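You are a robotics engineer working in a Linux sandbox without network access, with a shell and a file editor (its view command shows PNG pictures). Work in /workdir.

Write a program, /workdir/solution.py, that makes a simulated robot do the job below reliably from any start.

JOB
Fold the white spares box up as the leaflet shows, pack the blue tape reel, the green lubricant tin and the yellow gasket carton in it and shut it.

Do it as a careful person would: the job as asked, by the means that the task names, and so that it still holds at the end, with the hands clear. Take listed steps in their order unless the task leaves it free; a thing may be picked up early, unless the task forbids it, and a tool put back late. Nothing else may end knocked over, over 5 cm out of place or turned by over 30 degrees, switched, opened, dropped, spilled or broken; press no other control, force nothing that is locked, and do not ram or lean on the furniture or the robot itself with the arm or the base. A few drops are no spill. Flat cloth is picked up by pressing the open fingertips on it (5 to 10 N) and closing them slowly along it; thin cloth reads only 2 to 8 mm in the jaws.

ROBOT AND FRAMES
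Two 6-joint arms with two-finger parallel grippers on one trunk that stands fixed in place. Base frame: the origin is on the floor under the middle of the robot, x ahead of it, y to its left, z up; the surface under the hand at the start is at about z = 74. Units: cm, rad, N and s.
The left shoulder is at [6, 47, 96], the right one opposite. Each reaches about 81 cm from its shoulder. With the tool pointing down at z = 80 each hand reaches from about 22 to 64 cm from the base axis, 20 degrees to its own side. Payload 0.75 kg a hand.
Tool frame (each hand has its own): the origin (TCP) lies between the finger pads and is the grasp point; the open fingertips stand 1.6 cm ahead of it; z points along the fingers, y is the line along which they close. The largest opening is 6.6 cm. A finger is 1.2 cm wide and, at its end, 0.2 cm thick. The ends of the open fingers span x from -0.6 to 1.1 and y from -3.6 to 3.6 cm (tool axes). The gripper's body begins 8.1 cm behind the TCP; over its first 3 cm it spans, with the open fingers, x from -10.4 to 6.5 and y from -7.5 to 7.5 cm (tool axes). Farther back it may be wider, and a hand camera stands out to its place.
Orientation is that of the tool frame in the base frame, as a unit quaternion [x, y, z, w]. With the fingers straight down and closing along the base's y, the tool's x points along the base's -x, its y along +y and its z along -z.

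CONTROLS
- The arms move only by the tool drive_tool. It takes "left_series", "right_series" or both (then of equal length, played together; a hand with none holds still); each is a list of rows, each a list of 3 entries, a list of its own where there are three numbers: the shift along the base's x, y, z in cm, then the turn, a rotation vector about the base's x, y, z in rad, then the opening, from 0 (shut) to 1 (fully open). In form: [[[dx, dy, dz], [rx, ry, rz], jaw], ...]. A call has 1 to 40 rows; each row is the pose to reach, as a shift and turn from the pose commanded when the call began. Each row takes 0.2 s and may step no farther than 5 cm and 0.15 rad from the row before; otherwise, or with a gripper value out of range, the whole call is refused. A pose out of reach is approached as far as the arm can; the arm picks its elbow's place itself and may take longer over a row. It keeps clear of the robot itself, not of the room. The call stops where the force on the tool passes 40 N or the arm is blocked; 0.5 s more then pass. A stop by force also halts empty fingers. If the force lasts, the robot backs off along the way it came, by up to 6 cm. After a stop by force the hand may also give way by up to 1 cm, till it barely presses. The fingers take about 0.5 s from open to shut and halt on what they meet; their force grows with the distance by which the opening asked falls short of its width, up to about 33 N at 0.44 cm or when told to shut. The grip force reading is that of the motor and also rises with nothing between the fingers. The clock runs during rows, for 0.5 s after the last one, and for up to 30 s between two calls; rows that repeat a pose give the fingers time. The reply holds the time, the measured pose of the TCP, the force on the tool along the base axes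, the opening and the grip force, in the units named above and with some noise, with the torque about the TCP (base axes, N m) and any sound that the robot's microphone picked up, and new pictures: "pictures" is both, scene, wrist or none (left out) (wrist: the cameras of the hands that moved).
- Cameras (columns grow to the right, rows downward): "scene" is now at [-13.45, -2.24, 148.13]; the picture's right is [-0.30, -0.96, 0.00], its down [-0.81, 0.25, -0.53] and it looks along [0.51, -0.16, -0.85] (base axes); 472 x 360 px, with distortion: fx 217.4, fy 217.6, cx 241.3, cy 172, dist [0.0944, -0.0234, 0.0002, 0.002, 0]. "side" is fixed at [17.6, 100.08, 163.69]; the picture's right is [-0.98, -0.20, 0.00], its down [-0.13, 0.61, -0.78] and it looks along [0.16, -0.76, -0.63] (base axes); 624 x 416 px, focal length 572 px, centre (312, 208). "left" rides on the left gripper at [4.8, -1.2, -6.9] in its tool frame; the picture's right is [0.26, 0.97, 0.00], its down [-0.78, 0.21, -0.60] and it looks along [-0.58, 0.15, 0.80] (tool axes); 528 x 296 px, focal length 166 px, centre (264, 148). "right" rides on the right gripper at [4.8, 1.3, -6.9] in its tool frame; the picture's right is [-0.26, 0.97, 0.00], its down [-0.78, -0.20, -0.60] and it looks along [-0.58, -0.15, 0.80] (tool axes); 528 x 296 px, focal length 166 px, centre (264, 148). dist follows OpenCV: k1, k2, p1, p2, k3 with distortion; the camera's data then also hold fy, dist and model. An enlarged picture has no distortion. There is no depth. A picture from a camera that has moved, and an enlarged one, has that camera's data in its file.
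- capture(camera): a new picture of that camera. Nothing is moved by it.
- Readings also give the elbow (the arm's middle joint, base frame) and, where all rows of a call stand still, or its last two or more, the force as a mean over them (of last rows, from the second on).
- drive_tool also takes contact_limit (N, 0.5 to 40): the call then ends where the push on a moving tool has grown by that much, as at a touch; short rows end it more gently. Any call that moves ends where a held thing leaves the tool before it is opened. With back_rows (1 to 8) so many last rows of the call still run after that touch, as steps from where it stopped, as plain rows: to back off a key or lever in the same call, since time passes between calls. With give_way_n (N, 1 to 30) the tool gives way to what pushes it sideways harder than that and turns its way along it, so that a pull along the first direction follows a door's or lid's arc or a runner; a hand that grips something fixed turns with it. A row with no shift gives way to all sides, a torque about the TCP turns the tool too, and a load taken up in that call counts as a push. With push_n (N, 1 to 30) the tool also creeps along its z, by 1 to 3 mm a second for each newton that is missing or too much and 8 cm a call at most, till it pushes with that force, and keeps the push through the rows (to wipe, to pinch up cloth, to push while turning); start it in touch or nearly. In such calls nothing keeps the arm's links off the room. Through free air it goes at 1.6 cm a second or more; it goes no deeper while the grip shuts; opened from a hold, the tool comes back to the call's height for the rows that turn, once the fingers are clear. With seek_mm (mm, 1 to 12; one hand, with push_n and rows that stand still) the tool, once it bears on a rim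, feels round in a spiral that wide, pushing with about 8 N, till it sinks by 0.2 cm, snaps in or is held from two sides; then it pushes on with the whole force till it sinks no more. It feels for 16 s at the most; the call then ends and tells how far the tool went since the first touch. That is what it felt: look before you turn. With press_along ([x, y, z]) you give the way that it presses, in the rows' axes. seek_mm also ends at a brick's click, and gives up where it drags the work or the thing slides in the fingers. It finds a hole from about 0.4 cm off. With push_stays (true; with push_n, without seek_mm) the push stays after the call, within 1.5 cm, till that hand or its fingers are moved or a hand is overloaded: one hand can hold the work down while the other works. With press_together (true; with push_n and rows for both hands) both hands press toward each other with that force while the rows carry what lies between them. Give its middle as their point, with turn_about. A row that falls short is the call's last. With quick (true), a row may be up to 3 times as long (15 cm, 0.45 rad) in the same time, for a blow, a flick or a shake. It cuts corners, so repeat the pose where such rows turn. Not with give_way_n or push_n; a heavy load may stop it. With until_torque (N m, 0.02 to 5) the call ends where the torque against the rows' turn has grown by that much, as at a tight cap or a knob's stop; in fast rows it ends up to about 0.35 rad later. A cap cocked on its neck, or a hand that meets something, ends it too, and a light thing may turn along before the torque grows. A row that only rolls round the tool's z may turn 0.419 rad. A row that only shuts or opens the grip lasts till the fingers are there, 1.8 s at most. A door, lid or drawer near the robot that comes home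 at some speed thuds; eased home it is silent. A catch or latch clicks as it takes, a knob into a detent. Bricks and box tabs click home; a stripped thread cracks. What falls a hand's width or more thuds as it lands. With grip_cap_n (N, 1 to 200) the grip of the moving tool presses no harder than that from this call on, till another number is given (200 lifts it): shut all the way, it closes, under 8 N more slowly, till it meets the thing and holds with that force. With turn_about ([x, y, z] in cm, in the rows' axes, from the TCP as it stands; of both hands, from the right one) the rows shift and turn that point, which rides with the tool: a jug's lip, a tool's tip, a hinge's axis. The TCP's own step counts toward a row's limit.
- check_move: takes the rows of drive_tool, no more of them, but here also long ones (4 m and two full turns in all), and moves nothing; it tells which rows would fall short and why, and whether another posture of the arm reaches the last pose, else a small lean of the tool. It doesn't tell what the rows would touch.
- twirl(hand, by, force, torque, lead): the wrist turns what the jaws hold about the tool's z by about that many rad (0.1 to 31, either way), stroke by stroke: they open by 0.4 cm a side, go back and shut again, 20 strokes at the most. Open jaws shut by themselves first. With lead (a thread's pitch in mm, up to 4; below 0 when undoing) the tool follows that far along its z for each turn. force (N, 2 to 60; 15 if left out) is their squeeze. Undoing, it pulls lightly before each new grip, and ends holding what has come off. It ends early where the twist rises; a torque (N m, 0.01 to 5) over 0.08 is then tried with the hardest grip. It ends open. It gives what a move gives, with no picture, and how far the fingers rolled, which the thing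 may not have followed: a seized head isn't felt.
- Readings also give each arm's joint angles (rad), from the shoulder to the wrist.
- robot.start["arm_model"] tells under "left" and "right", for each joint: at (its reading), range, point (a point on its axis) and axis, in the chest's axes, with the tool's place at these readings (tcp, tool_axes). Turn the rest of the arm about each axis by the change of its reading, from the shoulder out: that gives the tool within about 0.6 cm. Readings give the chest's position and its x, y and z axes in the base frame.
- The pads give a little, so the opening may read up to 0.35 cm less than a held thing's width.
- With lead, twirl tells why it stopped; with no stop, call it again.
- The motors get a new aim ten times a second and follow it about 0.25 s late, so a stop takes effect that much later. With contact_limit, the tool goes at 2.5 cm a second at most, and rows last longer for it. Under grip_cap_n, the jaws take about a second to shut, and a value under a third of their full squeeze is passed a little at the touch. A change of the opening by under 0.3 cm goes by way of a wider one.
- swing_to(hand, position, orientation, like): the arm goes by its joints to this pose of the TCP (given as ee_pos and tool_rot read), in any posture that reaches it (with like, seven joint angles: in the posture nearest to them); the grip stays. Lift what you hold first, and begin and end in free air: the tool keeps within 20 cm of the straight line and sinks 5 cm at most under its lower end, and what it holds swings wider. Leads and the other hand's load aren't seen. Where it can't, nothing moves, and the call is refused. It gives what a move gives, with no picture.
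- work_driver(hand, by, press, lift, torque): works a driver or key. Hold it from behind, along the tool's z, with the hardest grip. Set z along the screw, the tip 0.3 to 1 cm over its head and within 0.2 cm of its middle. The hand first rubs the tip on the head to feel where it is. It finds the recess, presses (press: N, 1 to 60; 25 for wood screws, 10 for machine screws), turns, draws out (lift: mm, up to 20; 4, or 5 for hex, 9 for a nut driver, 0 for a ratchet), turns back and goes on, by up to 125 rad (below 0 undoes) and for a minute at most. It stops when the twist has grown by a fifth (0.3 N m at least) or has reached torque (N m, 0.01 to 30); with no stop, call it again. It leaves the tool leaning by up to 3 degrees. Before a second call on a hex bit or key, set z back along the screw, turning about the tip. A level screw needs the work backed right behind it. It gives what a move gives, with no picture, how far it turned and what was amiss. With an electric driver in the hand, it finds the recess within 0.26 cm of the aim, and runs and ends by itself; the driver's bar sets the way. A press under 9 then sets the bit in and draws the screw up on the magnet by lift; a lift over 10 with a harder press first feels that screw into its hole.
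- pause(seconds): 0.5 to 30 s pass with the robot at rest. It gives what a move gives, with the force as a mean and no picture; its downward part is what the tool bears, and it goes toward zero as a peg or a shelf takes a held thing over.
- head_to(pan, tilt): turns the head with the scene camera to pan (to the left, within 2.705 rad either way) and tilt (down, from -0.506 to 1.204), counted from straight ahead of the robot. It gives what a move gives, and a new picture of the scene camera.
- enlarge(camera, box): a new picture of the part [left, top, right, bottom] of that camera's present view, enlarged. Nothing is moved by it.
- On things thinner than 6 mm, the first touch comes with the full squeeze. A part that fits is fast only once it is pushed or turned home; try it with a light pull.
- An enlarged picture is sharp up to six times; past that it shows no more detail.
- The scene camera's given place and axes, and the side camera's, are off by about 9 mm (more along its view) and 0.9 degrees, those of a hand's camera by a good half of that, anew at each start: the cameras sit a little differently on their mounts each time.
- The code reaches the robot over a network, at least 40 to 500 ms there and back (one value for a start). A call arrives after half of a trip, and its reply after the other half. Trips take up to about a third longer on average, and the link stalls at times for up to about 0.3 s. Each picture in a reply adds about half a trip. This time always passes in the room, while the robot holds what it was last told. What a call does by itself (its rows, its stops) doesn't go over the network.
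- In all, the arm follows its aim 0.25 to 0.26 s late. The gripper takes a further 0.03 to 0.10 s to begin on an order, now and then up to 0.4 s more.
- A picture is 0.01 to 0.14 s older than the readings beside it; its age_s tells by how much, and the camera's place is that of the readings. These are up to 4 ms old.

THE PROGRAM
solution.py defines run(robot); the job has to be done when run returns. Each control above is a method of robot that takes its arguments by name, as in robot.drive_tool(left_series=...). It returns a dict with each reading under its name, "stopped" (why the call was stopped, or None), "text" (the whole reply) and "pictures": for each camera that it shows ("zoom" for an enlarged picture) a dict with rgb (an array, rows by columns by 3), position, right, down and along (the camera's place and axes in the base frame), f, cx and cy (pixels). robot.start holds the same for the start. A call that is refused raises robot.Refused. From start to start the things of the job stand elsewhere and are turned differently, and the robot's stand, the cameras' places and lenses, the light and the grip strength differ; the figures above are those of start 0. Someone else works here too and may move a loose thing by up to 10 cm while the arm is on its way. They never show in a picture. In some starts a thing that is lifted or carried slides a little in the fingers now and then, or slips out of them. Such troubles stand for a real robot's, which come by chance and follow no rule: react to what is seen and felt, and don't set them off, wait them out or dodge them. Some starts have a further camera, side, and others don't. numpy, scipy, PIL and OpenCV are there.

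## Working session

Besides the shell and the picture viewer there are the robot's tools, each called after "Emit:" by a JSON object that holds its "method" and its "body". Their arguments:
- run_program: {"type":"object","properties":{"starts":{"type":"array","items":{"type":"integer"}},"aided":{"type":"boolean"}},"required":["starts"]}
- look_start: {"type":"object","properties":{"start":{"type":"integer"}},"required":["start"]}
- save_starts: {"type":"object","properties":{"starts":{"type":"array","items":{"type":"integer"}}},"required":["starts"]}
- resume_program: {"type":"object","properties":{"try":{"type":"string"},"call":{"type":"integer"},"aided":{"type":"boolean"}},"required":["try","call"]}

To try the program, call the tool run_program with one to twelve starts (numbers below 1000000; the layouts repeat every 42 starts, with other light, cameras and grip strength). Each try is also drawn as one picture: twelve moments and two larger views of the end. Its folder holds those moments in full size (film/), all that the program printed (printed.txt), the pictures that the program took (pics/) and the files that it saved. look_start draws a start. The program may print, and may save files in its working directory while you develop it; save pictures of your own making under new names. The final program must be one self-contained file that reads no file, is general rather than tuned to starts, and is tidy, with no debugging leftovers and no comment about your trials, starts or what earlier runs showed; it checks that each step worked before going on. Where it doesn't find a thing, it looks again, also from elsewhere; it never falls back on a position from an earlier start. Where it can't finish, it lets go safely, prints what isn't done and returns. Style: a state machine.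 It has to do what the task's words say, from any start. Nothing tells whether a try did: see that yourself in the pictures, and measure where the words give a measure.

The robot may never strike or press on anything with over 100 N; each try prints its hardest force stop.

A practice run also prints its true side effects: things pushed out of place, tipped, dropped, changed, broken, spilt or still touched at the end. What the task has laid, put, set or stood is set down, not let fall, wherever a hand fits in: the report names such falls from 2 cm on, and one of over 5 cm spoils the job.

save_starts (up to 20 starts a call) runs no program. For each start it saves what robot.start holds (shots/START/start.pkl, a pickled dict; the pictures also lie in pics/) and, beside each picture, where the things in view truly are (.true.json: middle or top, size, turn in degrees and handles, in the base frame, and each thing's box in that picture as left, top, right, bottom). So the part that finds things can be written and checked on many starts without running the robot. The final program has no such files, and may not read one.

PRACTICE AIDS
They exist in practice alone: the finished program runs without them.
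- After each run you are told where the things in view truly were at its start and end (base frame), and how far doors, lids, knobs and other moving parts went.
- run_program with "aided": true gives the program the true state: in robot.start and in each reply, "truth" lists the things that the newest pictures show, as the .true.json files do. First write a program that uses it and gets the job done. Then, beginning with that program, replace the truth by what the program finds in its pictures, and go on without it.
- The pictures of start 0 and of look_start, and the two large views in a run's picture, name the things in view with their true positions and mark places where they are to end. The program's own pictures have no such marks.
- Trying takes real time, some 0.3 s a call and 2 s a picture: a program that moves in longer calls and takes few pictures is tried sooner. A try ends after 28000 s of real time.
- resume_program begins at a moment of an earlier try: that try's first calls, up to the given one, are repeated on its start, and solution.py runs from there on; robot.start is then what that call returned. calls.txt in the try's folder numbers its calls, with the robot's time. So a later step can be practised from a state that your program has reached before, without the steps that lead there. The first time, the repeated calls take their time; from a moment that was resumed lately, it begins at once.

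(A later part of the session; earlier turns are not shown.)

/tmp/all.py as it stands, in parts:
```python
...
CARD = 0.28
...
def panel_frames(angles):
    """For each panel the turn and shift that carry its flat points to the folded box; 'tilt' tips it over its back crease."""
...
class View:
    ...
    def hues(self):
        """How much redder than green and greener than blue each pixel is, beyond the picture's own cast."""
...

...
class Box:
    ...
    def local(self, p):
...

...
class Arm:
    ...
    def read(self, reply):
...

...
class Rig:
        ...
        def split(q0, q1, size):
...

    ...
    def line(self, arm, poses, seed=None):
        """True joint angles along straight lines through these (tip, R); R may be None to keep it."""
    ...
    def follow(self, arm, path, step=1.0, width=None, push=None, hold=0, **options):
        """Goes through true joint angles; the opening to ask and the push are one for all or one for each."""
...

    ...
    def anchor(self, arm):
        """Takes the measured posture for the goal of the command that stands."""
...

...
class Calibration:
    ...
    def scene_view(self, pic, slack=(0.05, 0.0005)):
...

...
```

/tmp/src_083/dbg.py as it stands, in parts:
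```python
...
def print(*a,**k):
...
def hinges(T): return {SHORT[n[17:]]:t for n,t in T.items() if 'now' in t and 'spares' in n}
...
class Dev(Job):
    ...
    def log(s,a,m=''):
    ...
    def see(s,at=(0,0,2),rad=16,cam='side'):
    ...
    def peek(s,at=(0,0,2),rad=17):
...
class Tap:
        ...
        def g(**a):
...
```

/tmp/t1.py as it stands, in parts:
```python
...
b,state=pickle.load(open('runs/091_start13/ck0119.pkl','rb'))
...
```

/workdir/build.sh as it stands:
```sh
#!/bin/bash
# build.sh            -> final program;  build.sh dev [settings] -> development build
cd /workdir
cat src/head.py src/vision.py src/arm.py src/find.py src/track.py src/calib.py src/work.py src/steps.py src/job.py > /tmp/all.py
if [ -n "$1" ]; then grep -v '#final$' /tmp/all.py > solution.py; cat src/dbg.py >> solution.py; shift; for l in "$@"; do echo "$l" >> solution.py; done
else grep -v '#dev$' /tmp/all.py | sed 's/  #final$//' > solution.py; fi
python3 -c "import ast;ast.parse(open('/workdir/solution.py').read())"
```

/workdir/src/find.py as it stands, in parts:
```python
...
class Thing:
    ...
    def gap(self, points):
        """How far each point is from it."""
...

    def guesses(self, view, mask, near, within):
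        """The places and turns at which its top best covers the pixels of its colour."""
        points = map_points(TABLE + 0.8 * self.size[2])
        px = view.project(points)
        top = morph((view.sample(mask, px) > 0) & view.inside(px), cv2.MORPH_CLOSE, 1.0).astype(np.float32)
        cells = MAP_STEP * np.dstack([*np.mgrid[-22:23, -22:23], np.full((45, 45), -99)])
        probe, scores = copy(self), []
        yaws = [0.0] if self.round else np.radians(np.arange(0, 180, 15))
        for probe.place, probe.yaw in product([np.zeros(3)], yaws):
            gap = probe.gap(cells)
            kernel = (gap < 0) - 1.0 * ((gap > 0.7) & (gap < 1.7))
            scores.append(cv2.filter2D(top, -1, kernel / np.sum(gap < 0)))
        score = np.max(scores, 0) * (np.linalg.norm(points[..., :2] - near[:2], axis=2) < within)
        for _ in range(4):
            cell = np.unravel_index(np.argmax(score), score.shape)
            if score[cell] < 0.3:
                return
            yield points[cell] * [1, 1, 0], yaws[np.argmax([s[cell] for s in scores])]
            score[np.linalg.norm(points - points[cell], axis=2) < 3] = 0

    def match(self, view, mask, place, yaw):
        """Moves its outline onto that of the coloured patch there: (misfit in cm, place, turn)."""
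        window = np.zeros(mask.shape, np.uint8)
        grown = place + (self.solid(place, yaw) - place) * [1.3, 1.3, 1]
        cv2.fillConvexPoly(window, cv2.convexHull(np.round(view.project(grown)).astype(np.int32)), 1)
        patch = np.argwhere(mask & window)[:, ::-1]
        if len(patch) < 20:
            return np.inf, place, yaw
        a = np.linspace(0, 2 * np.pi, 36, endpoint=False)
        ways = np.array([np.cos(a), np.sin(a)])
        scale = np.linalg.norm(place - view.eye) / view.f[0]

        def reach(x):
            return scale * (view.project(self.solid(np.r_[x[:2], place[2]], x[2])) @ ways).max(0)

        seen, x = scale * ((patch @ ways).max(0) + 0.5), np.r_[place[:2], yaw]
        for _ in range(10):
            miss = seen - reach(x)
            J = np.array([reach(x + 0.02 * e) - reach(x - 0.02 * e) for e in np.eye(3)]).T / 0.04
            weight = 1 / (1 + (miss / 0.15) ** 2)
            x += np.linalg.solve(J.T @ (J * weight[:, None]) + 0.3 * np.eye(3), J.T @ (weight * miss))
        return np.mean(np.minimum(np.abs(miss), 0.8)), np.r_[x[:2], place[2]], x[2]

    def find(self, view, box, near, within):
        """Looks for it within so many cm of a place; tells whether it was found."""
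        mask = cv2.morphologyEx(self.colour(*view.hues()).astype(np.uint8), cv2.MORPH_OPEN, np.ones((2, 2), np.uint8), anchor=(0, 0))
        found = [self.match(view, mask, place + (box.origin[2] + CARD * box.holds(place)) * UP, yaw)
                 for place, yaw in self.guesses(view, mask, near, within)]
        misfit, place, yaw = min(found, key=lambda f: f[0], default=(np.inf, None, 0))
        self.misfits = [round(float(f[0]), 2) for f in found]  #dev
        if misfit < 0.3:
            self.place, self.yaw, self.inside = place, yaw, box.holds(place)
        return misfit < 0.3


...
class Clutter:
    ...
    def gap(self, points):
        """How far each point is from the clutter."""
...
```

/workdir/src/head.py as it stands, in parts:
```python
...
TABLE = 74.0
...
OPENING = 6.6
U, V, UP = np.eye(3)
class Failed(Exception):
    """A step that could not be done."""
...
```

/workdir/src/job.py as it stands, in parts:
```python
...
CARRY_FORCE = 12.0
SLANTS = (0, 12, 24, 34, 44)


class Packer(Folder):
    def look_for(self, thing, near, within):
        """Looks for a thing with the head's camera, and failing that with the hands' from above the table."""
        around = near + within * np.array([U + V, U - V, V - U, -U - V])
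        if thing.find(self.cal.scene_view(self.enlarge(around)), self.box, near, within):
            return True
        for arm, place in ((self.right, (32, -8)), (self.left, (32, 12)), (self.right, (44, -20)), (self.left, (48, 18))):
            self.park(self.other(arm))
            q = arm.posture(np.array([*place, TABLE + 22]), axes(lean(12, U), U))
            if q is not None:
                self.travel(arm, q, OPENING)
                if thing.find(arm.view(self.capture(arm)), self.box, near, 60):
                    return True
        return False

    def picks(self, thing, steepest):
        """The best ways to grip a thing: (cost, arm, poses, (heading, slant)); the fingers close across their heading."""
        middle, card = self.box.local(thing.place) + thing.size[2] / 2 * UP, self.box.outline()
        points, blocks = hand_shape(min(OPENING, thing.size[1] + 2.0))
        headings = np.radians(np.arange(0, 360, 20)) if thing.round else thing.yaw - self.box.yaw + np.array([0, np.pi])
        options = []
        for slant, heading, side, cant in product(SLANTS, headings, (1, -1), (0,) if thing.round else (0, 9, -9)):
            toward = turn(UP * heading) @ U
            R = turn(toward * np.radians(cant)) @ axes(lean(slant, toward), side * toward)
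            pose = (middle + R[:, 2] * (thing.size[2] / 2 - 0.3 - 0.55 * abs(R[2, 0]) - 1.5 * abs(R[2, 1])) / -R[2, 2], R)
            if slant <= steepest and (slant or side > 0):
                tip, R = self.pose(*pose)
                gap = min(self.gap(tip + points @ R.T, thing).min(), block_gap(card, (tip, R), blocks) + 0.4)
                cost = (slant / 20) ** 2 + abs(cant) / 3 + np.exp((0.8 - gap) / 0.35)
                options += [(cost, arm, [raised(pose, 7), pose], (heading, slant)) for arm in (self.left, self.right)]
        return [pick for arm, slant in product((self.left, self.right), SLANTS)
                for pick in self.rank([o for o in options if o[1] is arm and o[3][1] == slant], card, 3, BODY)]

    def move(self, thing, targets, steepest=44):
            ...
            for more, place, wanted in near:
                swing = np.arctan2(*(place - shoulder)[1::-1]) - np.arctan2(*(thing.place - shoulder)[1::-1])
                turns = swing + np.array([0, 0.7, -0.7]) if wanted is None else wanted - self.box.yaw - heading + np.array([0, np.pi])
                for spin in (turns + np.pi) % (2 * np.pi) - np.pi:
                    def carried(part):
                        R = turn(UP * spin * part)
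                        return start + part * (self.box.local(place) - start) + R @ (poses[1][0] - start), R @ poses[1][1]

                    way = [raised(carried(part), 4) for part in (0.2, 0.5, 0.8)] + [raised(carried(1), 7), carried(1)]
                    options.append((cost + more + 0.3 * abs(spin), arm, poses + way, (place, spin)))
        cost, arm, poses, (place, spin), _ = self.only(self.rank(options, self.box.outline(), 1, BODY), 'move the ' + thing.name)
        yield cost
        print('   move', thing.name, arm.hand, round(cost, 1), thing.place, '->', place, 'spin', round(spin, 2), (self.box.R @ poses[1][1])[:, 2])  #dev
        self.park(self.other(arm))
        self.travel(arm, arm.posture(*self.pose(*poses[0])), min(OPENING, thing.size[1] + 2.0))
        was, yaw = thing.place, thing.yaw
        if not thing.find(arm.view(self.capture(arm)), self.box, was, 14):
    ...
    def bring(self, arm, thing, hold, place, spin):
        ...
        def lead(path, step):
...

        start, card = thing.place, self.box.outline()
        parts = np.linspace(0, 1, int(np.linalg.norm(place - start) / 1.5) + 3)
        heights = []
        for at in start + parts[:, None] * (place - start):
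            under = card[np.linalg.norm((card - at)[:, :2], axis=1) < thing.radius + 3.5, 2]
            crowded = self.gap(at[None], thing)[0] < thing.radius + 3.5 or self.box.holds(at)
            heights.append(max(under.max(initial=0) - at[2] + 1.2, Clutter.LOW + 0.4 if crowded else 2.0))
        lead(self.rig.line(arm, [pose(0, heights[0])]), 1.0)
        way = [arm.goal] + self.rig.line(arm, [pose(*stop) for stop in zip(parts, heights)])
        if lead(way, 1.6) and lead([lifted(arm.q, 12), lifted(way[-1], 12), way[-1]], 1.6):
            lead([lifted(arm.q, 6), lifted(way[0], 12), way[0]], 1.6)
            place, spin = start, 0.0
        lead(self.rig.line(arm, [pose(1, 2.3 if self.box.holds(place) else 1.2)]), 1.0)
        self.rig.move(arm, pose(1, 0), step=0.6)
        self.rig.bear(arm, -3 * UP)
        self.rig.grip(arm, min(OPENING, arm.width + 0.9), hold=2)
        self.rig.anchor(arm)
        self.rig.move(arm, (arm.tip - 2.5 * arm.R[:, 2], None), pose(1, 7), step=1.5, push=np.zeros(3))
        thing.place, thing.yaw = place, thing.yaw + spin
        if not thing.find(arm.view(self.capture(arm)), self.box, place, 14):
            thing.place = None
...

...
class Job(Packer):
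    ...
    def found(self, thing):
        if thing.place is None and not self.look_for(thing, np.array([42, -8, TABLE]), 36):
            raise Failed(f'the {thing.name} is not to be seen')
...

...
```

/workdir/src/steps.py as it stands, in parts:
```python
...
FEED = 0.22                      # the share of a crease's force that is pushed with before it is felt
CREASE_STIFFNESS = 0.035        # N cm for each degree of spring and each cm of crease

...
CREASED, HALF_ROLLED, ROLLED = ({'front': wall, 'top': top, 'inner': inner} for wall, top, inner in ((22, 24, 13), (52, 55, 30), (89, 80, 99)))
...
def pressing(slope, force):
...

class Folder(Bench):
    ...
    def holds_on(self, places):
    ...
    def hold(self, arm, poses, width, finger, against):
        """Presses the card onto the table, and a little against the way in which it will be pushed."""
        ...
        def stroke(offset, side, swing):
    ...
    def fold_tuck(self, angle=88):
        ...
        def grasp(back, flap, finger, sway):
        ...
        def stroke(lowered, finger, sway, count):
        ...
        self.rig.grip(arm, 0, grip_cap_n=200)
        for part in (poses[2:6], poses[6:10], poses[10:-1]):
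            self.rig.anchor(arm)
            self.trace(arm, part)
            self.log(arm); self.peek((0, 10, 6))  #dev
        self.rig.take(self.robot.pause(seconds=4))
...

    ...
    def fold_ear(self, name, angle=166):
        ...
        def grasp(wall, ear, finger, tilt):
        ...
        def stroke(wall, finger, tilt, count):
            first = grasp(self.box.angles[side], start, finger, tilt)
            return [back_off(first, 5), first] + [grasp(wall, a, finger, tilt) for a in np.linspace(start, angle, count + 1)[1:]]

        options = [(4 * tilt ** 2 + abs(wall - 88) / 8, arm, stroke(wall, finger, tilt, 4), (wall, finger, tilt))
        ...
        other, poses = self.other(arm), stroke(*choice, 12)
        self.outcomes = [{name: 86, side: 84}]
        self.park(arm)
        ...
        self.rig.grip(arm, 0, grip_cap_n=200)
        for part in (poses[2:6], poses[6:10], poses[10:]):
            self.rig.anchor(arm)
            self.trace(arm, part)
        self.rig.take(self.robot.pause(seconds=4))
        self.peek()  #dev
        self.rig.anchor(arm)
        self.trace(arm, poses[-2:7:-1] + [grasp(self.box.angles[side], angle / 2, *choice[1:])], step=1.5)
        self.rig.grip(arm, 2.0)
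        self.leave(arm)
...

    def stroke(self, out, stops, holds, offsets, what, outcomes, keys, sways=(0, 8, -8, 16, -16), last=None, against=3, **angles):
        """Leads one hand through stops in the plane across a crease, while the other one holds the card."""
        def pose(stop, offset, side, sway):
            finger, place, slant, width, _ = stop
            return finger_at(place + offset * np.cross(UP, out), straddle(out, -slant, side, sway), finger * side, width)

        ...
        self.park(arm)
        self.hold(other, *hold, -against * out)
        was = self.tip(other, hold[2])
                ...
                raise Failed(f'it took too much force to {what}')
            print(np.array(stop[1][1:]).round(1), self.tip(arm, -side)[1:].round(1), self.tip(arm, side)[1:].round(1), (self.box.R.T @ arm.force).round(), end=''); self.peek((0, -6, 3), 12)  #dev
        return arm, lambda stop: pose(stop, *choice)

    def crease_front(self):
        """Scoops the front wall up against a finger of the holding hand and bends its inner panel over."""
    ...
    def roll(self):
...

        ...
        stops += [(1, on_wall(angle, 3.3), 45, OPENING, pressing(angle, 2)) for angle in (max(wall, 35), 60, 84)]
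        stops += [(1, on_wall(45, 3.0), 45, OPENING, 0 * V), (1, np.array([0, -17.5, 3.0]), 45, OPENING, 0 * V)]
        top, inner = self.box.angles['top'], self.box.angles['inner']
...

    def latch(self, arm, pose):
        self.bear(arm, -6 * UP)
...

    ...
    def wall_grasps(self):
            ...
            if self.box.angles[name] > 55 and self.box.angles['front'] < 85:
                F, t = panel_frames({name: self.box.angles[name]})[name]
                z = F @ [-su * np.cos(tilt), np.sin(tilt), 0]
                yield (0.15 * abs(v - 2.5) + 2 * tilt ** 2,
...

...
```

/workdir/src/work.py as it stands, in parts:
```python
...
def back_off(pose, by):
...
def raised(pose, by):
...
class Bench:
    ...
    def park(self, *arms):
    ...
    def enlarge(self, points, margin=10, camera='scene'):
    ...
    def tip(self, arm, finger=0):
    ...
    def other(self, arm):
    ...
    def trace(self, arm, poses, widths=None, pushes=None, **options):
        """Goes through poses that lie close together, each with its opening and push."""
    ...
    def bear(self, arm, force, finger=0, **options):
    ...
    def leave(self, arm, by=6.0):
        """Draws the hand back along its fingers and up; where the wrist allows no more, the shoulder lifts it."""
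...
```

```bash
cd /workdir; cp -r src /tmp/src_091; python3 - <<'E'
import re
def sub(f,a,b,n=1):
    s=open(f).read(); assert s.count(a)>=1,(f,a); s=s.replace(a,b) if n==0 else s.replace(a,b,n); open(f,'w').write(s)
# ---- finder
sub('src/find.py','''            miss = seen - reach(x)
            J =''','''            miss = seen - reach(x)
            miss -= np.clip(np.median(miss[:18] + miss[18:]) / 2, -scale, 0)      # a blurred rim loses its colour
            J =''')
sub('src/find.py','''    def guesses(self, view, mask, near, within):
        """The places and turns at which its top best covers the pixels of its colour."""
''','''    def pixels(self, view):
        return cv2.morphologyEx(self.colour(*view.hues()).astype(np.uint8), cv2.MORPH_OPEN, np.ones((2, 2), np.uint8), anchor=(0, 0))

    def guesses(self, view, mask, near, within):
        """The places and turns at which its top best covers the pixels of its colour."""
''')
sub('src/find.py','''        mask = cv2.morphologyEx(self.colour(*view.hues()).astype(np.uint8), cv2.MORPH_OPEN, np.ones((2, 2), np.uint8), anchor=(0, 0))
        found =''','''        mask = self.pixels(view)
        found =''')
sub('src/job.py','''        """Looks for a thing with the head's camera, and failing that with the hands' from above the table."""
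        around = near + within * np.array([U + V, U - V, V - U, -U - V])
        if thing.find(self.cal.scene_view(self.enlarge(around)), self.box, near, within):
            return True
''','''        """Looks with the head's camera closely at each patch of a thing's colour, and failing that with the hands' from above."""
        def view(place, reach):
            return self.cal.scene_view(self.enlarge(place + reach * np.array([U + V, U - V, V - U, -U - V])))

        wide = view(near, within)
        patches = [place + TABLE * UP for place, _ in thing.guesses(wide, thing.pixels(wide), near, within)]
        for place in sorted(patches, key=lambda place: self.gap(place[None], thing)[0] <= 0):
            if thing.find(view(place, 12), self.box, place, 5):
                return True
''')
sub('src/job.py',"self.look_for(thing, np.array([42, -8, TABLE]), 36)","self.look_for(thing, np.array([44, -8, TABLE]), 42)")
sub('src/job.py',"[raised(pose, 7), pose], (heading, slant))","[hover(pose), pose], (heading, slant))")
sub('src/job.py',"[raised(carried(1), 7), carried(1)]","[hover(carried(1)), carried(1)]")
sub('src/job.py',"None), pose(1, 7), step=1.5","None), hover(pose(1, 0)), step=1.5")
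sub('src/job.py','''SLANTS = (0, 12, 24, 34, 44)

''','''SLANTS = (0, 12, 24, 34, 44)


def hover(pose):
    """The pose from which the hand's camera sees all of a thing that is to be gripped in this one."""
    return back_off(pose, 7 / -pose[1][2, 2])

''')
sub('src/job.py','''        lead(self.rig.line(arm, [pose(0, heights[0])]), 1.0)
        way = [arm.goal] + self.rig.line(arm, [pose(*stop) for stop in zip(parts, heights)])
''','''        up = self.rig.line(arm, [pose(0, heights[0])])
        way = up[-1:] + self.rig.line(arm, [pose(*stop) for stop in zip(parts, heights)], up[-1])
        self.rig.line(arm, [pose(1, 0)], way[-1])      # fails, if it must, before the thing is lifted
        lead(up, 1.0)
''')
# ---- ears: leave the side upright
sub('src/steps.py','''            return [back_off(first, 5), first] + [grasp(wall, a, finger, tilt) for a in np.linspace(start, angle, count + 1)[1:]]
''','''            return ([back_off(first, 5), first] + [grasp(wall, a, finger, tilt) for a in np.linspace(start, angle, count + 1)[1:]]
                    + [grasp(UPRIGHT, angle / 2, finger, tilt)])
''')
sub('src/steps.py','''        for part in (poses[2:6], poses[6:10], poses[10:]):
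            self.rig.anchor(arm)
            self.trace(arm, part)
''','''        for part in (poses[2:6], poses[6:10], poses[10:-1]):
            self.rig.anchor(arm)
            self.trace(arm, part)
''')
sub('src/steps.py','''        self.trace(arm, poses[-2:7:-1] + [grasp(self.box.angles[side], angle / 2, *choice[1:])], step=1.5)
''','''        self.trace(arm, poses[-3:8:-1] + poses[-1:], step=1.5)
        self.bear(arm, -3 * UP)
''')
sub('src/steps.py',"self.outcomes = [{name: 86, side: 84}]","self.outcomes = [{name: 86, side: 87}]")
sub('src/steps.py',"CREASE_STIFFNESS = 0.035 ","UPRIGHT = 92                     # a side wall that is left at this angle stays about square\nCREASE_STIFFNESS = 0.035 ")
sub('src/steps.py','''                F, t = panel_frames({name: self.box.angles[name]})[name]
''','''                F, t = panel_frames({name: UPRIGHT if 74 < self.box.angles[name] < 100 else self.box.angles[name]})[name]
''')
# ---- roll
s=open('src/steps.py').read()
a=s.index("        stops += [(1, on_wall(45, 3.0), 45, OPENING, 0 * V)"); b=s.index("    def latch(")
s=s[:a]+'''        stops += [(1, on_wall(45, 3.0), 45, OPENING, 0 * V), (1, np.array([0, -17.5, 3.5]), 45, OPENING, 0 * V)]
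        top, inner = np.clip([self.box.angles['top'], self.box.angles['inner']], (15, 5), (38, 26))
        stops += [(-1, on_front(30, top, inner, 3.0) - 1.2 * V, 50, 3.0, 0 * V)]
        for wall, more, width, force in ((42, 0, 3.0, 1), (55, 2, 3.6, 2), (66, 6, 4.2, 3), (74, 13, 4.4, 3)):
            stops.append((-1, on_front(wall, top + more, inner + more, 3.1), 50, width, pressing(wall + top + inner + 2 * more, force)))
        for angles, height, on, down in (((77, 54, 36), 2.6, 0.5, 3), ((78, 72, 40), 2.4, 0, 4), ((84, 88, 42), 2.2, 0, 4), ((87, 95, 48), 1.8, 0.5, 5)):
            place = on_front(*angles, 3.1)
            span = place - on_wall(angles[0], height)
            stops.append((-1, place, max(10, np.degrees(np.arctan2(span[2], span[1]))), np.linalg.norm(span), np.array([0, on, -down])))
        stops += [(-1, np.array([0, v, w]), slant, width, -down * UP) for v, w, slant, width, down in
                  ((-3.4, 1.45, 0, 2.65, 3), (-3.5, 1.2, -18, 3.5, 3), (-5.1, 1.6, -18, 1.9, 6))]
        places = [(0.6 * v + 0.3 * abs(u + 3), np.array([u, v, CARD])) for u in (-3, -1.5, 0) for v in (1, 2.2, 3.4)]
        arm, pose = yield from self.stroke(-V, stops, self.holds_on(places), (-3,), 'roll the front wall', [HALF_ROLLED, ROLLED], (5, 17, 15),
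                                           (0, -6, 6), 18, blocked=0.8)
        self.rig.anchor(arm)
        self.rig.follow(arm, [arm.goal], push=np.zeros(3))
        self.leave(self.other(arm), 10)
        self.park(self.other(arm))
        for stop in stops[18:20]:
            self.rig.anchor(arm)
            self.trace(arm, [pose(stop)], stop[3], stop[4], hold=1)
            self.log(arm); self.peek((0, -6, 3), 12)  #dev
        self.latch(arm, pose)
        self.rig.anchor(arm)
        self.rig.follow(arm, [arm.goal], push=np.zeros(3), width=OPENING, hold=2)
        self.leave(arm)

'''+s[b:]
open('src/steps.py','w').write(s)
sub('src/steps.py',"last=None, against=3, **angles):","last=None, blocked=np.inf, **angles):")
sub('src/steps.py',"self.hold(other, *hold, -against * out)","self.hold(other, *hold, -3 * out)")
sub('src/steps.py','''        """Leads one hand through stops in the plane across a crease, while the other one holds the card."""''','''        """Leads one hand through stops in the plane across a crease, while the other one holds the card.

        A stop is (finger, its place, slant, opening, push). A finger that presses down may stay `blocked` cm short of its stop."""''')
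sub('src/steps.py','''            print(np.array(stop[1][1:]).round(1), self.tip(arm, -side)[1:].round(1), self.tip(arm, side)[1:].round(1), (self.box.R.T @ arm.force).round(), end=''); self.peek((0, -6, 3), 12)  #dev
''','''            print(np.array(stop[1][1:]).round(1), self.tip(arm, -side)[1:].round(1), self.tip(arm, side)[1:].round(1), (self.box.R.T @ arm.force).round(), end=''); self.peek((0, -6, 3), 12)  #dev
            if stop[4][2] < -2.5 and self.tip(arm, arm.pushing)[2] > stop[1][2] + blocked:
                raise Failed(f'something was in the way to {what}')
''')
E
grep -n "against" src/steps.py; sed -n '/def stroke(self, out/,/return arm, lambda/p' src/steps.py | head -14; python3 - <<'E'
import re
src=''.join(open(f'/workdir/src/{n}.py').read() for n in 'head vision'.split()); g={}; exec(src,g); import numpy as np
f=g['folded']
def on_front(w,t,i,r): return f({'front':w,'top':t,'inner':i},'inner',0,-10.88-r,0)
def on_wall(a,r): return f({'front':a},'front',0,-5.91-r,0)
for ang,h in (((77,54,36),2.6),((78,72,40),2.4),((84,88,42),2.2),((87,95,48),1.8)):
    p=on_front(*ang,3.1); s=p-on_wall(ang[0],h); print(ang,p.round(2),on_wall(ang[0],h).round(2),np.degrees(np.arctan2(s[2],s[1])).round(),np.linalg.norm(s).round(2))
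for w,m in ((30,0),(42,0),(55,2),(66,6),(74,13)): print(on_front(w,23+m,12+m,3.1).round(2))
E
```

```text
165:    def hold(self, arm, poses, width, finger, against):
166:        """Presses the card onto the table, and a little against the way in which it will be pushed."""
168:        self.bear(arm, -HOLD_FORCE * UP - against, finger)
200:        """Pushes a slanted fingertip against the edge of a flat flap and leads it up; tells whether the edge stayed on it."""
387:        """Scoops the front wall up against a finger of the holding hand and bends its inner panel over."""
    def stroke(self, out, stops, holds, offsets, what, outcomes, keys, sways=(0, 8, -8, 16, -16), last=None, blocked=np.inf, **angles):
        """Leads one hand through stops in the plane across a crease, while the other one holds the card.

        A stop is (finger, its place, slant, opening, push). A finger that presses down may stay `blocked` cm short of its stop."""
        def pose(stop, offset, side, sway):
            finger, place, slant, width, _ = stop
            return finger_at(place + offset * np.cross(UP, out), straddle(out, -slant, side, sway), finger * side, width)

        options = [(0.1 * abs(offset) + (sway / 15) ** 2, arm, [pose(stops[i], offset, side, sway) for i in (0, 1, *keys, -1)], (offset, side, sway))
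                   for offset, arm, side, sway in product(offsets, (self.left, self.right), (1, -1), sways)]
        arm, poses, choice, hold = yield from self.pair(options, stops[keys[-1]][3], holds, self.box.outline(**angles), what, -1)
        other, side = self.other(arm), choice[1]
        self.outcomes = outcomes
        self.park(arm)
(77, 54, 36) [ 0.   -3.46  5.67] [ 0.   -6.63  2.64] 44.0 4.39
(78, 72, 40) [ 0.   -3.16  4.29] [ 0.   -6.55  2.46] 28.0 3.85
(84, 88, 42) [ 0.   -3.06  2.9 ] [ 0.   -6.28  2.31] 10.0 3.27
(87, 95, 48) [ 0.   -3.38  2.14] [ 0.   -6.14  1.93] 4.0 2.78
[  0.   -11.48   5.57]
[  0.   -10.23   6.61]
[ 0.   -8.42  7.42]
[ 0.   -6.52  7.64]
[ 0.   -4.78  7.19]
```

```bash
cd /workdir; sed -i 's/(5, 17, 15),/(5, 16, 13),/; s/(0, -6, 6), 18, blocked=0.8)/(0, -6, 6), 17, blocked=0.8)/; s/for stop in stops\[18:20\]:/for stop in stops[17:19]:/' src/steps.py
cat > src/exp_roll.py <<'E'
def _peek(s,at=(0,0,2),rad=17):
    if s.state not in ('front',): return
    cam='side' if 'side' in s.cams else 'scene'; s.robot.T={}
    tell=s.tell; s.tell=lambda T:None; s.see((0,-4,3),15,cam)
    if not {'top','inner','front'}<=set(hinges(s.robot.T)) and cam=='side': s.see((0,-4,3),15,'scene')
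    del s.tell
    T=s.robot.T; b=T.get('white spares box'); H=hinges(T)
    print('  #',s.robot.n,b and f"c{np.round(s.box.local(np.array(b['centre'])+s.off),1)} t{b['tilt']}",' '.join(f"{H[k]['now']:.0f}" if k in H else '-' for k in ('front','top','inner')),'| s',' '.join(f"{H[k]['now']:.1f}" if k in H else '-' for k in ('sideL','sideR')),'e',' '.join(f"{H[k]['now']:.0f}" if k in H else '-' for k in ('earFL','earFR')))
def _peek2(s,at=(0,0,2),rad=17):
    if s.state=='close': s.see(at,rad,'side' if 'side' in s.cams else 'scene')
    else: _peek(s)
Dev.peek=_peek2
_turn=Dev.turn
def _t(s,state): s.state=state; _turn(s,state)
Dev.turn=_t
E
./build.sh dev "VISION='rescue'"; time OMP_NUM_THREADS=1 python3 tools/mock.py 091_start7 | tail -5; grep -cE "Could not" /tmp/mock/log.txt; grep -E "Could not|pair|move " /tmp/mock/log.txt | cut -c1-130; python3 /tmp/t1.py | tail -4; ls tools
```

```text
done real 52 clear4 sides4 ears5 crease4 front3 back3 wings4 tuck3 pack5 close2
7 sim time 1209
0
   move green lubricant tin right 2.7 [25.44 -5.92 73.99] -> [ 27.5  -17.5   73.99] spin -0.19 [-0.21  0.01 -0.98]
   move blue tape reel right 2.0 [ 42.09 -11.68  73.99] -> [ 56.   -19.    73.99] spin -0.26 [ 0.11  0.18 -0.98]
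   move yellow gasket carton right 9.3 [50.79 -8.38 73.99] -> [ 65.   -19.    73.99] spin -0.27 [ 0.25  0.32 -0.91]
   pair fold the sideL left [0.9 0.4 0.4 3.4] [0 1 0] hold [5.   3.   0.43] [-0.32 -0.19 -0.93] 5.0
   pair fold the sideR right [1.7 1.  0.5 2.8] [ 0 -1  0] hold [-2.5   3.    0.43] [ 0.33 -0.19 -0.93] 5.0
   pair fold the earFL left [3.2 1.4 1.7 3.1] [88.    1.   -0.25] hold [2.5  3.   0.43] [-0.52 -0.12 -0.85] 3.0
   pair fold the earFR right [2.3 1.1 1.  2.8] [88.   -1.   -0.25] hold [-2.5   3.    0.43] [ 0.53 -0.06 -0.85] 5.0
   pair fold the earBR right [3.2 1.8 1.2 2.9] [82.    1.    0.25] hold [-2.5  -3.    0.43] [ 0.37  0.07 -0.93] 5.0
   pair fold the earBL left [3.5 2.  1.3 3.1] [82.   -1.    0.25] hold [ 0.   -3.    0.43] [-0.53  0.03 -0.85] 5.0
   pair crease the front wall right [2.7 1.7 0.6 2.4] [ 5.5 -1.  -8. ] hold [ 0.   -6.38  1.2 ] [ 0.   -0.59 -0.81] 2.8
   pair roll the front wall right [12.1  4.2  7.1  2.1] [-3 -1  0] hold [-1.5   3.4   0.43] [-0.38 -0.55 -0.74] 1.0
   pair fold the wingL left [3.5 1.4 2.1 4.3] [0 1 0] hold [ 2.3  15.7   0.43] [-0.47  0.25 -0.85] 5.0
   pair fold the wingR right [2.6 1.4 1.  3. ] [  0  -1 -15] hold [-2.3  17.7   0.43] [ 0.35 -0.12 -0.93] 5.0
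   move blue tape reel right 1.6 [ 56.   -19.    73.99] -> [29.94  1.54 74.27] spin 0.0 [ 0.  0. -1.]
   move green lubricant tin right 7.9 [ 27.5  -17.5   73.99] -> [34.25  4.87 74.27] spin 1.75 [-0.11 -0.39 -0.91]
   move yellow gasket carton right 5.8 [ 65.   -19.    73.99] -> [39.28  0.42 74.27] spin -0.74 [ 0.32  0.25 -0.91]
   pair shut the lid left [1.4 0.7 0.7 6.2] [0 1 0] hold [ 0.  -5.2  4.9] [ 0.    0.59 -0.81] 0
True [0.15, 0.35, 0.41] [ 50.92 -39.31  74.07]
[ 50.5 -39.    0. ] 2.356194490192345 (np.float64(0.15320466592545745), array([ 50.99, -39.35,  74.  ]), np.float64(2.2358769321893965))
[ 52.5  -41.25   0.  ] 2.356194490192345 (np.float64(0.3440805300749474), array([ 51.58, -39.89,  74.  ]), np.float64(2.2273550361069323))
[ 48.5  -36.75   0.  ] 2.356194490192345 (np.float64(0.4072711604440131), array([ 49.44, -38.14,  74.  ]), np.float64(2.2778969110979967))
bad.py
data.py
dev.py
feas.py
lifts.py
ml.sh
mock.py
mont.py
ms.sh
p.sh
rolls.py
shw.py
trk.py
zm.sh
real	0m52.964s
user	0m52.806s
sys	0m0.125s
```

```bash
cd /workdir; grep -H "pair roll" runs/091*/log.txt | sed -E 's/\s+/ /g' | cut -c1-150; grep -c VISION runs/091*/log.txt runs/083*/log.txt | tr '\n' ' '; grep -H GROSS runs/091*/log.txt runs/083*/log.txt | cut -c1-190; cat tools/ms.sh; grep -h "prise" runs/091*/log.txt | sed -E 's/\s+/ /g' | head -40
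```

```text
runs/091_start11/log.txt: pair roll the front wall right [11. 2.9 7.5 2.3] [-3 -1 -6] hold [-1.5 3.4 0.43] [-0.17 -0.65 -0.74] 1.0
runs/091_start16/log.txt: pair roll the front wall right [16.1 11.4 3.7 2. ] [-3 -1 6] hold [0. 3.4 0.43] [-0.31 -0.43 -0.85] 5.0
runs/091_start2/log.txt: pair roll the front wall right [11.7 4. 7.4 2.6] [-3 -1 0] hold [-1.5 3.4 0.43] [-0.16 -0.65 -0.74] 1.0
runs/091_start20/log.txt: pair roll the front wall right [11.1 4.9 5.3 2. ] [-3 -1 6] hold [0. 3.4 0.43] [-0.31 -0.43 -0.85] 1.0
runs/091_start3/log.txt: pair roll the front wall right [8.9 4.3 3.6 2. ] [-3 -1 6] hold [0. 3.4 0.43] [-0.32 -0.42 -0.85] 5.0
runs/091_start4/log.txt: pair roll the front wall right [10.2 2.8 6.8 2.3] [-3 -1 -6] hold [-1.5 3.4 0.43] [-0.18 -0.64 -0.74] 1.0
runs/091_start6/log.txt: pair roll the front wall right [11.1 4. 6.9 2.6] [-3 -1 0] hold [-1.5 3.4 0.43] [-0.14 -0.65 -0.74] 1.0
runs/091_start6/log.txt: pair roll the front wall right [10.1 2.8 6.7 2.3] [-3 -1 -6] hold [-1.5 3.4 0.43] [-0.18 -0.64 -0.74] 1.0
runs/091_start9/log.txt: pair roll the front wall right [11.8 4.3 6.9 2.3] [-3 -1 -6] hold [-1.5 3.4 0.43] [-0.18 -0.64 -0.74] 1.0
runs/091_start11/log.txt:25 runs/091_start13/log.txt:5 runs/091_start16/log.txt:22 runs/091_start2/log.txt:25 runs/091_start20/log.txt:16 runs/091_start3/log.txt:20 runs/091_start4/log.txt:19 runs/091_start6/log.txt:26 runs/091_start7/log.txt:13 runs/091_start9/log.txt:20 runs/083_start1/log.txt:49 runs/083_start12/log.txt:37 runs/083_start16/log.txt:51 runs/083_start2/log.txt:30 runs/083_start20/log.txt:36 runs/083_start27/log.txt:46 runs/083_start5/log.txt:59 runs/083_start9/log.txt:42 runs/083_start12/log.txt:   VISION GROSS [-0.   0.1 -0.2  0. ] {'earFR': 37} 6s
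runs/083_start16/log.txt:   VISION GROSS [  0.2  34.6 -74.2  -1.5] {'front': -4, 'earFL': -5, 'inner': -43, 'top': 42, 'earFR': -8} 10s
runs/083_start16/log.txt:   VISION GROSS [-1.3  0.3 -6.8 -1.5] {} 15s
runs/083_start16/log.txt:   VISION GROSS [  0.7  -0.1   1.5 -15.5] {'back': -14, 'earBR': -9, 'earBL': -15, 'sideR': -8, 'inner': 39, 'earFR': -70} 21s
runs/083_start16/log.txt:   VISION GROSS [ 2.3 -0.3 10.3 -6.8] {} 5s
runs/083_start16/log.txt:   VISION GROSS [ 0.8 -0.2  0.9 10. ] {'top': -23, 'inner': 25, 'earBL': -85, 'earFR': -115} 3s
runs/083_start16/log.txt:   VISION GROSS [ 0.9 -0.1  2.9  0. ] {'inner': 3, 'top': 13, 'earFL': 9, 'earFR': -58, 'sideR': -4, 'earBL': -91} 19s
runs/083_start16/log.txt:   VISION GROSS [ 0.2  0.7 -2.1  0. ] {'inner': -8, 'top': 80, 'earFL': -46, 'front': -38, 'earFR': 11, 'earBL': -89, 'back': -8} 20s
runs/083_start20/log.txt:   VISION GROSS [  9.8  34.1 -75.9   0.6] {'front': -43, 'earFL': -14, 'inner': -55, 'top': -6, 'earFR': -6} 9s
#!/bin/bash
# one line per turn
python3 - "$@" <<'P'
import sys,re,glob
d=sys.argv[1]; pat=sys.argv[2] if len(sys.argv)>2 else '.'; lim=int(sys.argv[3]) if len(sys.argv)>3 else 99
txt=open(f'/workdir/runs/{d}/log.txt').read(); k=0
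for blk in txt.split('== ')[1:]:
    L=blk.split('\n'); h=L[0].split()
    if not re.match(pat,h[0]) or len(L)<3: continue
    k+=1
    if k>lim: break
    o=f'{h[0][:5]} c{h[2]} '
    for l in L[1:]:
        l=re.sub(r'\[-?\d+ r[\d.]+ [\d.]+\]','',l).strip()
        if l.startswith(('lift','pair','move','carry','tip')): o+=' '.join(re.split(r'[\[(]',l)[0].replace('the ','').replace('pair ','').split())+(' '+re.findall(r'\[ ?([\d.]+)',l)[0] if l.startswith('pair') else '')+' '
        elif l.startswith('see'):
            m=re.match(r'see \d+ \(\[(.*?), (.*?), .*?\], (.*?), (.*?)\)(.*)',l); last=f'-> {m[1]},{m[2]},{float(m[3]):.0f}{m[5]} ' if m else '-> ? '
            if l==[x.strip() for x in L if x.strip().startswith('see')][-1]: o+=last
        elif l.startswith(('Could','STOP','SOUND','VISION','travel')): o+='|'+l[:(40 if l.startswith('STOP') else 90)]+'| '
    print(o)
P
 prise in -0.8 z0.1 6:-0.0,8 12:-0.1,14 18:-0.1,18 26:-0.2,25
 prise in -0.3 z0.1 6:-0.1,9 12:-0.1,15 18:-1.7,37
 prise in -2.2 z0.8 6:-0.5,13 12:0.1,9 18:0.2,15 26:0.2,22
 prise in -0.6 z0.2 6:-0.1,6 12:-0.2,18 18:-1.5,38
 prise in -0.7 z0.2 6:-0.2,9 12:-0.2,15 18:-1.4,34
 prise in -0.9 z0.1 6:-0.2,9 12:-0.1,17 18:-1.4,31
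 prise in -0.3 z0.2 6:-0.1,6 12:-0.1,13 18:-0.0,18 26:-0.7,34
 prise in -0.5 z0.1 6:-0.1,8 12:-0.1,19 18:-0.1,22 26:-2.6,80
 prise in -3.3 z0.8 6:-0.3,2 12:-0.2,5 18:-0.1,10 26:0.1,28
 prise in -0.5 z0.1 6:-0.1,8 12:-0.2,12 18:-0.1,17 26:-0.1,28
 prise in -0.1 z0.1 6:-0.2,1 12:-0.2,15 18:-1.2,36
 prise in -0.3 z0.1 6:-0.0,4 12:-0.1,13 18:-1.1,40
 prise in -2.0 z0.9 6:-0.5,12 12:0.2,9 18:0.1,15 26:0.2,21
 prise in -0.2 z0.1 6:-0.1,1 12:-0.1,13 18:-0.1,20 26:-0.6,38
 prise in -0.7 z0.5 6:-1.0,15
 prise in -1.6 z0.9 6:-0.2,6 12:-0.3,12 18:-0.0,13 26:0.1,20
 prise in -0.2 z0.3 6:-0.1,-0 12:-0.1,12 18:-0.8,32
 prise in -0.3 z0.2 6:-0.1,-0 12:-0.1,17 18:-0.1,19 26:-0.6,37
 prise in -0.2 z0.1 6:-0.2,9 12:-0.3,15 18:-1.5,32
 prise in -0.5 z0.2 6:-0.2,9 12:-1.7,28
 prise in -0.8 z0.3 6:-0.1,8 12:-1.5,27
 prise in -0.2 z0.2 6:-0.1,3 12:-0.2,15 18:-1.6,40
 prise in -0.5 z0.2 6:-0.1,5 12:-0.1,14 18:-0.8,24
 prise in -0.6 z0.2 6:-0.0,5 12:-0.0,11 18:-0.1,18 26:-0.1,27
 prise in -0.4 z0.2 6:-0.2,12 12:-0.2,19 18:-0.2,19 26:-0.3,23
 prise in -0.4 z0.2 6:-0.2,6 12:-0.9,22
 prise in -0.9 z0.3 6:-0.0,5 12:-1.2,26
 prise in -1.1 z0.4 6:-1.5,19
 prise in -0.3 z0.2 6:-0.0,0 12:-0.1,14 18:-0.1,20 26:-1.6,47
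 prise in -1.9 z0.3 6:-0.4,11 12:-0.3,11 18:-0.3,15 26:0.0,18
 prise in -0.5 z0.3 6:-0.2,9 12:-0.1,14 18:-0.2,18 26:-1.1,38
 prise in -1.7 z0.3 6:-0.5,12 12:-0.3,12 18:0.0,16 26:0.2,23
 prise in -1.3 z0.7 6:-0.3,12 12:-0.1,11 18:0.1,15 26:0.2,23
 prise in -1.2 z0.6 6:-0.3,10 12:-0.1,12 18:0.1,14 26:0.2,20
 prise in -1.4 z0.4 6:-0.3,8 12:-0.1,12 18:-0.0,15 26:0.2,19
 prise in -0.5 z0.2 6:-0.1,-0 12:-0.1,11 18:-1.2,42
 prise in -0.7 z0.3 6:-1.9,25
 prise in -0.8 z0.2 6:0.0,-1 12:-0.1,11 18:-0.9,38
 prise in -0.2 z0.2 6:-0.0,-2 12:-0.2,12 18:-1.8,48
 prise in -0.7 z0.4 6:-2.1,29
```

```bash
cd /workdir; ./build.sh dev "VISION=True" "$(cat src/exp_roll.py)"; python3 -c "compile(open('solution.py').read(),'s','exec')"; cp -r src /tmp/src_101
```

```text
(no output)
```

Emit:
{"method": "run_program", "body": {"starts": [7,13,9,6,14,15,17,18,19,21,22,24], "aided": true}}

```text
start 7: the program ran to its end; ended at 1731 s after 849 calls; force stops 2, the hardest at 50 N; side effects: none; picture: runs/092_start7/film.png
truly, at the start (base frame, cm): white spares box middle [30.2, 13.8, 74.1], turned -122.0 degrees; blue tape reel middle [42.0, -11.7, 74.8], turned 124.0 degrees; white spares box inside top [30.3, 13.7, 74.3], turned -122.0 degrees; green lubricant tin middle [25.3, -5.9, 74.9], turned 156.0 degrees; yellow gasket carton middle [50.6, -8.3, 74.9], turned -125.0 degrees; white spares box left side middle [36.1, 23.5, 74.1], turned to 0.0 degrees (shut 90.0, open 0.0); white spares box left back ear middle [42.9, 19.2, 74.1], turned to 0.0 degrees (shut 90.0, open 0.0); white spares box back wall middle [37.0, 9.6, 74.1], turned to -0.0 degrees (shut 90.0, open 0.0); white spares box left front ear middle [29.0, 27.8, 74.1], turned to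 -0.0 degrees (shut 90.0, open 0.0); white spares box left lid wing middle [49.1, 14.2, 74.1], turned to 0.0 degrees (shut 90.0, open 0.0); white spares box front wall middle [23.3, 18.0, 74.1], turned to -0.0 degrees (shut 90.0, open 0.0); white spares box lid middle [43.5, 5.6, 74.1], turned to -0.0 degrees (shut 90.0, open 0.0); white spares box wall top middle [21.2, 19.3, 74.1], turned to -0.0 degrees (shut 90.0, open 0.0); white spares box inner wall middle [19.1, 20.6, 74.1], turned to 0.0 degrees (shut 90.0, open 0.0); white spares box right side middle [24.2, 4.2, 74.1], turned to 0.0 degrees (shut 90.0, open 0.0); white spares box right back ear middle [31.1, 0.0, 74.1], turned to 0.0 degrees (shut 90.0, open 0.0)
truly, at the end (base frame, cm): white spares box middle [34.3, 1.6, 74.1], turned -9.0 degrees; blue tape reel middle [28.9, 2.3, 75.1], turned -135.0 degrees; white spares box inside top [34.3, 1.8, 74.3], turned -9.0 degrees; green lubricant tin middle [33.5, 4.7, 75.1], turned -118.0 degrees; yellow gasket carton middle [38.4, 0.0, 75.2], turned 171.0 degrees; black thumb knob middle [32.8, 41.8, 74.9], turned -90.0 degrees; blue valve cap middle [40.0, 41.8, 75.7], turned -90.0 degrees; cream impeller middle [31.1, -33.0, 75.0], turned -73.0 degrees; clamp bridge middle [25.8, 45.0, 74.7], turned 0.0 degrees; black thumb knob middle [32.8, 48.2, 74.9], turned -90.0 degrees; black diffuser middle [31.1, -24.2, 75.2], turned -90.0 degrees; blue valve cap middle [40.0, 48.2, 75.7], turned -90.0 degrees; cream impeller middle [39.9, -33.0, 75.0], turned -56.0 degrees; cream impeller middle [22.3, -33.0, 75.0], turned -90.0 degrees; black diffuser middle [39.9, -24.2, 75.2], turned -90.0 degrees; blue valve cap middle [46.8, 41.8, 75.7], turned -90.0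 degrees
truly, parts that move: white spares box left side turns from 90 (shut) to 0 (open) degrees: 0 at the start, 0 to 160.4 on the way, 90.2 at the end; white spares box left back ear turns from 90 (shut) to 0 (open) degrees: 0 at the start, -77.5 to 152.1 on the way, 89.4 at the end; white spares box back wall turns from 90 (shut) to 0 (open) degrees: -0 at the start, -0.4 to 90.6 on the way, 87.2 at the end; white spares box left front ear turns from 90 (shut) to 0 (open) degrees: -0 at the start, -77.5 to 158.8 on the way, 89.5 at the end; white spares box left lid wing turns from 90 (shut) to 0 (open) degrees: 0 at the start, -0.2 to 163.5 on the way, 94.9 at the end; white spares box front wall turns from 90 (shut) to 0 (open) degrees: -0 at the start, -0.3 to 90.6 on the way, 89.3 at the end; white spares box lid turns from 90 (shut) to 0 (open) degrees: -0 at the start, -0.3 to 94.2 on the way, 94.2 at the end; white spares box wall top turns from 90 (shut) to 0 (open) degrees: -0 at the start, -0 to 97.8 on the way, 83.9 at the end
done real 1608 survey1 clear4 sides4 ears5 crease5 front2 back3 wings7 tuck4 pack4 close2

start 13: the program ran to its end; ended at 1601 s after 738 calls; force stops 0; side effects: none; picture: runs/092_start13/film.png
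truly, at the start (base frame, cm): white spares box middle [32.1, 16.6, 74.1], turned -111.0 degrees; blue tape reel middle [24.4, -3.4, 74.8], turned -88.0 degrees; white spares box inside top [32.3, 16.5, 74.3], turned -111.0 degrees; green lubricant tin middle [41.9, -6.0, 74.9], turned 123.0 degrees; yellow gasket carton middle [51.9, -3.2, 74.9], turned -156.0 degrees; white spares box right back ear middle [35.6, 3.2, 74.1], turned to 0.0 degrees (shut 90.0, open 0.0); white spares box right lid wing middle [43.4, 1.4, 74.1], turned to 0.0 degrees (shut 90.0, open 0.0); black diffuser middle [31.1, -24.2, 75.2], turned -90.0 degrees; white spares box right side middle [28.1, 6.0, 74.1], turned to 0.0 degrees (shut 90.0, open 0.0); black diffuser middle [39.9, -24.2, 75.2], turned -90.0 degrees; black diffuser middle [22.3, -24.2, 75.2], turned -90.0 degrees; black diffuser middle [48.7, -24.2, 75.2], turned -90.0 degrees; white spares box back wall middle [39.7, 13.7, 74.1], turned to -0.0 degrees (shut 90.0, open 0.0); white spares box right front ear middle [20.4, 9.0, 74.1], turned to -0.0 degrees (shut 90.0, open 0.0); white spares box lid middle [46.8, 11.0, 74.1], turned to -0.0 degrees (shut 90.0, open 0.0); white spares box front wall middle [24.6, 19.5, 74.1], turned to -0.0 degrees (shut 90.0, open 0.0)
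truly, at the end (base frame, cm): white spares box middle [34.7, 4.9, 74.1], turned 0.0 degrees; blue tape reel middle [55.1, -17.9, 74.8], turned -165.0 degrees; white spares box inside top [34.7, 5.1, 74.3], turned 0.0 degrees; green lubricant tin middle [49.0, -40.1, 74.9], turned 124.0 degrees; yellow gasket carton middle [63.8, -17.8, 74.9], turned -172.0 degrees; black thumb knob middle [32.8, 41.8, 74.9], turned -90.0 degrees; blue valve cap middle [40.0, 41.8, 75.7], turned -90.0 degrees; cream impeller middle [31.1, -33.0, 75.0], turned -73.0 degrees; clamp bridge middle [25.8, 45.0, 74.7], turned 0.0 degrees; black thumb knob middle [32.8, 48.2, 74.9], turned -90.0 degrees; blue valve cap middle [40.0, 48.2, 75.7], turned -90.0 degrees; black diffuser middle [31.1, -24.2, 75.2], turned -90.0 degrees; cream impeller middle [39.9, -33.0, 75.0], turned -56.0 degrees; blue valve cap middle [46.8, 41.8, 75.7], turned -90.0 degrees; black diffuser middle [39.9, -24.2, 75.2], turned -90.0 degrees; white spares box lid flap middle [34.7, 27.7, 74.2], turned to -0.0 degrees (shut 90.0, open 0.0)
truly, parts that move: white spares box right back ear turns from 90 (shut) to 0 (open) degrees: 0 at the start, -76.1 to 151.3 on the way, 87.7 at the end; white spares box right lid wing turns from 90 (shut) to 0 (open) degrees: 0 at the start, 0 to 0.4 on the way, 0.2 at the end; white spares box right side turns from 90 (shut) to 0 (open) degrees: 0 at the start, 0 to 159.9 on the way, 91.7 at the end; white spares box back wall turns from 90 (shut) to 0 (open) degrees: -0 at the start, -0.1 to 1.1 on the way, 0 at the end; white spares box right front ear turns from 90 (shut) to 0 (open) degrees: -0 at the start, -76.1 to 157.5 on the way, 88.2 at the end; white spares box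 lid turns from 90 (shut) to 0 (open) degrees: -0 at the start, -0.2 to 0.1 on the way, 0.1 at the end; white spares box front wall turns from 90 (shut) to 0 (open) degrees: -0 at the start, -0.2 to 52.2 on the way, 26.1 at the end; white spares box left front ear turns from 90 (shut) to 0 (open) degrees: -0 at the start, -74.7 to 157.5 on the way, 85 at the end
crease real 1505 survey1 clear4 sides5 ears6 crease18

start 9: the program ran to its end; ended at 2170 s after 993 calls; force stops 0; side effects: none; picture: runs/092_start9/film.png
truly, at the start (base frame, cm): white spares box middle [26.7, 20.2, 74.1], turned -79.0 degrees; blue tape reel middle [31.4, -0.1, 74.8], turned 138.0 degrees; white spares box inside top [26.9, 20.3, 74.3], turned -79.0 degrees; green lubricant tin middle [50.3, 8.0, 74.9], turned -45.0 degrees; yellow gasket carton middle [42.4, 0.0, 74.9], turned 90.0 degrees; white spares box right side middle [28.9, 9.1, 74.1], turned to 0.0 degrees (shut 90.0, open 0.0); white spares box right back ear middle [36.8, 10.7, 74.1], turned to 0.0 degrees (shut 90.0, open 0.0); black diffuser middle [31.1, -19.2, 75.2], turned -90.0 degrees; black diffuser middle [39.9, -19.2, 75.2], turned -90.0 degrees; white spares box right front ear middle [20.8, 7.6, 74.1], turned to -0.0 degrees (shut 90.0, open 0.0); white spares box left lid wing middle [40.3, 33.4, 74.1], turned to 0.0 degrees (shut 90.0, open 0.0); white spares box right lid wing middle [44.3, 13.2, 74.1], turned to 0.0 degrees (shut 90.0, open 0.0); blue valve cap middle [46.8, 46.8, 75.7], turned -90.0 degrees; blue valve cap middle [40.0, 46.8, 75.7], turned -90.0 degrees; black diffuser middle [22.3, -19.2, 75.2], turned -90.0 degrees; black diffuser middle [48.7, -19.2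, 75.2], turned -90.0 degrees
truly, at the end (base frame, cm): white spares box middle [34.4, 3.9, 74.1], turned -5.0 degrees; blue tape reel middle [29.5, 3.7, 75.1], turned -21.0 degrees; white spares box inside top [34.4, 4.1, 74.3], turned -5.0 degrees; green lubricant tin middle [33.3, 7.2, 75.1], turned -22.0 degrees; yellow gasket carton middle [38.5, 2.4, 75.2], turned -7.0 degrees; cream impeller middle [31.1, -28.0, 75.0], turned -73.0 degrees; black thumb knob middle [32.8, 46.8, 74.9], turned -90.0 degrees; blue valve cap middle [40.0, 46.8, 75.7], turned -90.0 degrees; cream impeller middle [39.9, -28.0, 75.0], turned -56.0 degrees; cream impeller middle [22.3, -28.0, 75.0], turned -90.0 degrees; black diffuser middle [31.1, -19.2, 75.2], turned -90.0 degrees; clamp bridge middle [25.8, 50.0, 74.7], turned 0.0 degrees; black diffuser middle [39.9, -19.2, 75.2], turned -90.0 degrees; black thumb knob middle [32.8, 53.2, 74.9], turned -90.0 degrees; black diffuser middle [22.3, -19.2, 75.2], turned -90.0 degrees; blue valve cap middle [40.0, 53.2, 75.7], turned -90.0 degrees
truly, parts that move: white spares box right side turns from 90 (shut) to 0 (open) degrees: 0 at the start, 0 to 150.4 on the way, 89.8 at the end; white spares box right back ear turns from 90 (shut) to 0 (open) degrees: 0 at the start, -43.6 to 153 on the way, 89.3 at the end; white spares box right front ear turns from 90 (shut) to 0 (open) degrees: -0 at the start, -43.6 to 159 on the way, 89.5 at the end; white spares box left lid wing turns from 90 (shut) to 0 (open) degrees: 0 at the start, -0.2 to 161.2 on the way, 93.6 at the end; white spares box right lid wing turns from 90 (shut) to 0 (open) degrees: 0 at the start, 0 to 163.7 on the way, 95 at the end; white spares box left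 back ear turns from 90 (shut) to 0 (open) degrees: 0 at the start, -70.2 to 155 on the way, 89.4 at the end; white spares box left side turns from 90 (shut) to 0 (open) degrees: 0 at the start, -0.1 to 158.1 on the way, 90.2 at the end; white spares box back wall turns from 90 (shut) to 0 (open) degrees: -0 at the start, -0.3 to 90.6 on the way, 87.3 at the end
done real 1955 survey1 clear6 sides6 ears6 crease5 front3 back3 wings6 tuck3 pack4 close3

start 6: the program ran to its end; ended at 2813 s after 1476 calls; force stops 7, the hardest at 42 N; side effects: none; picture: runs/092_start6/film.png
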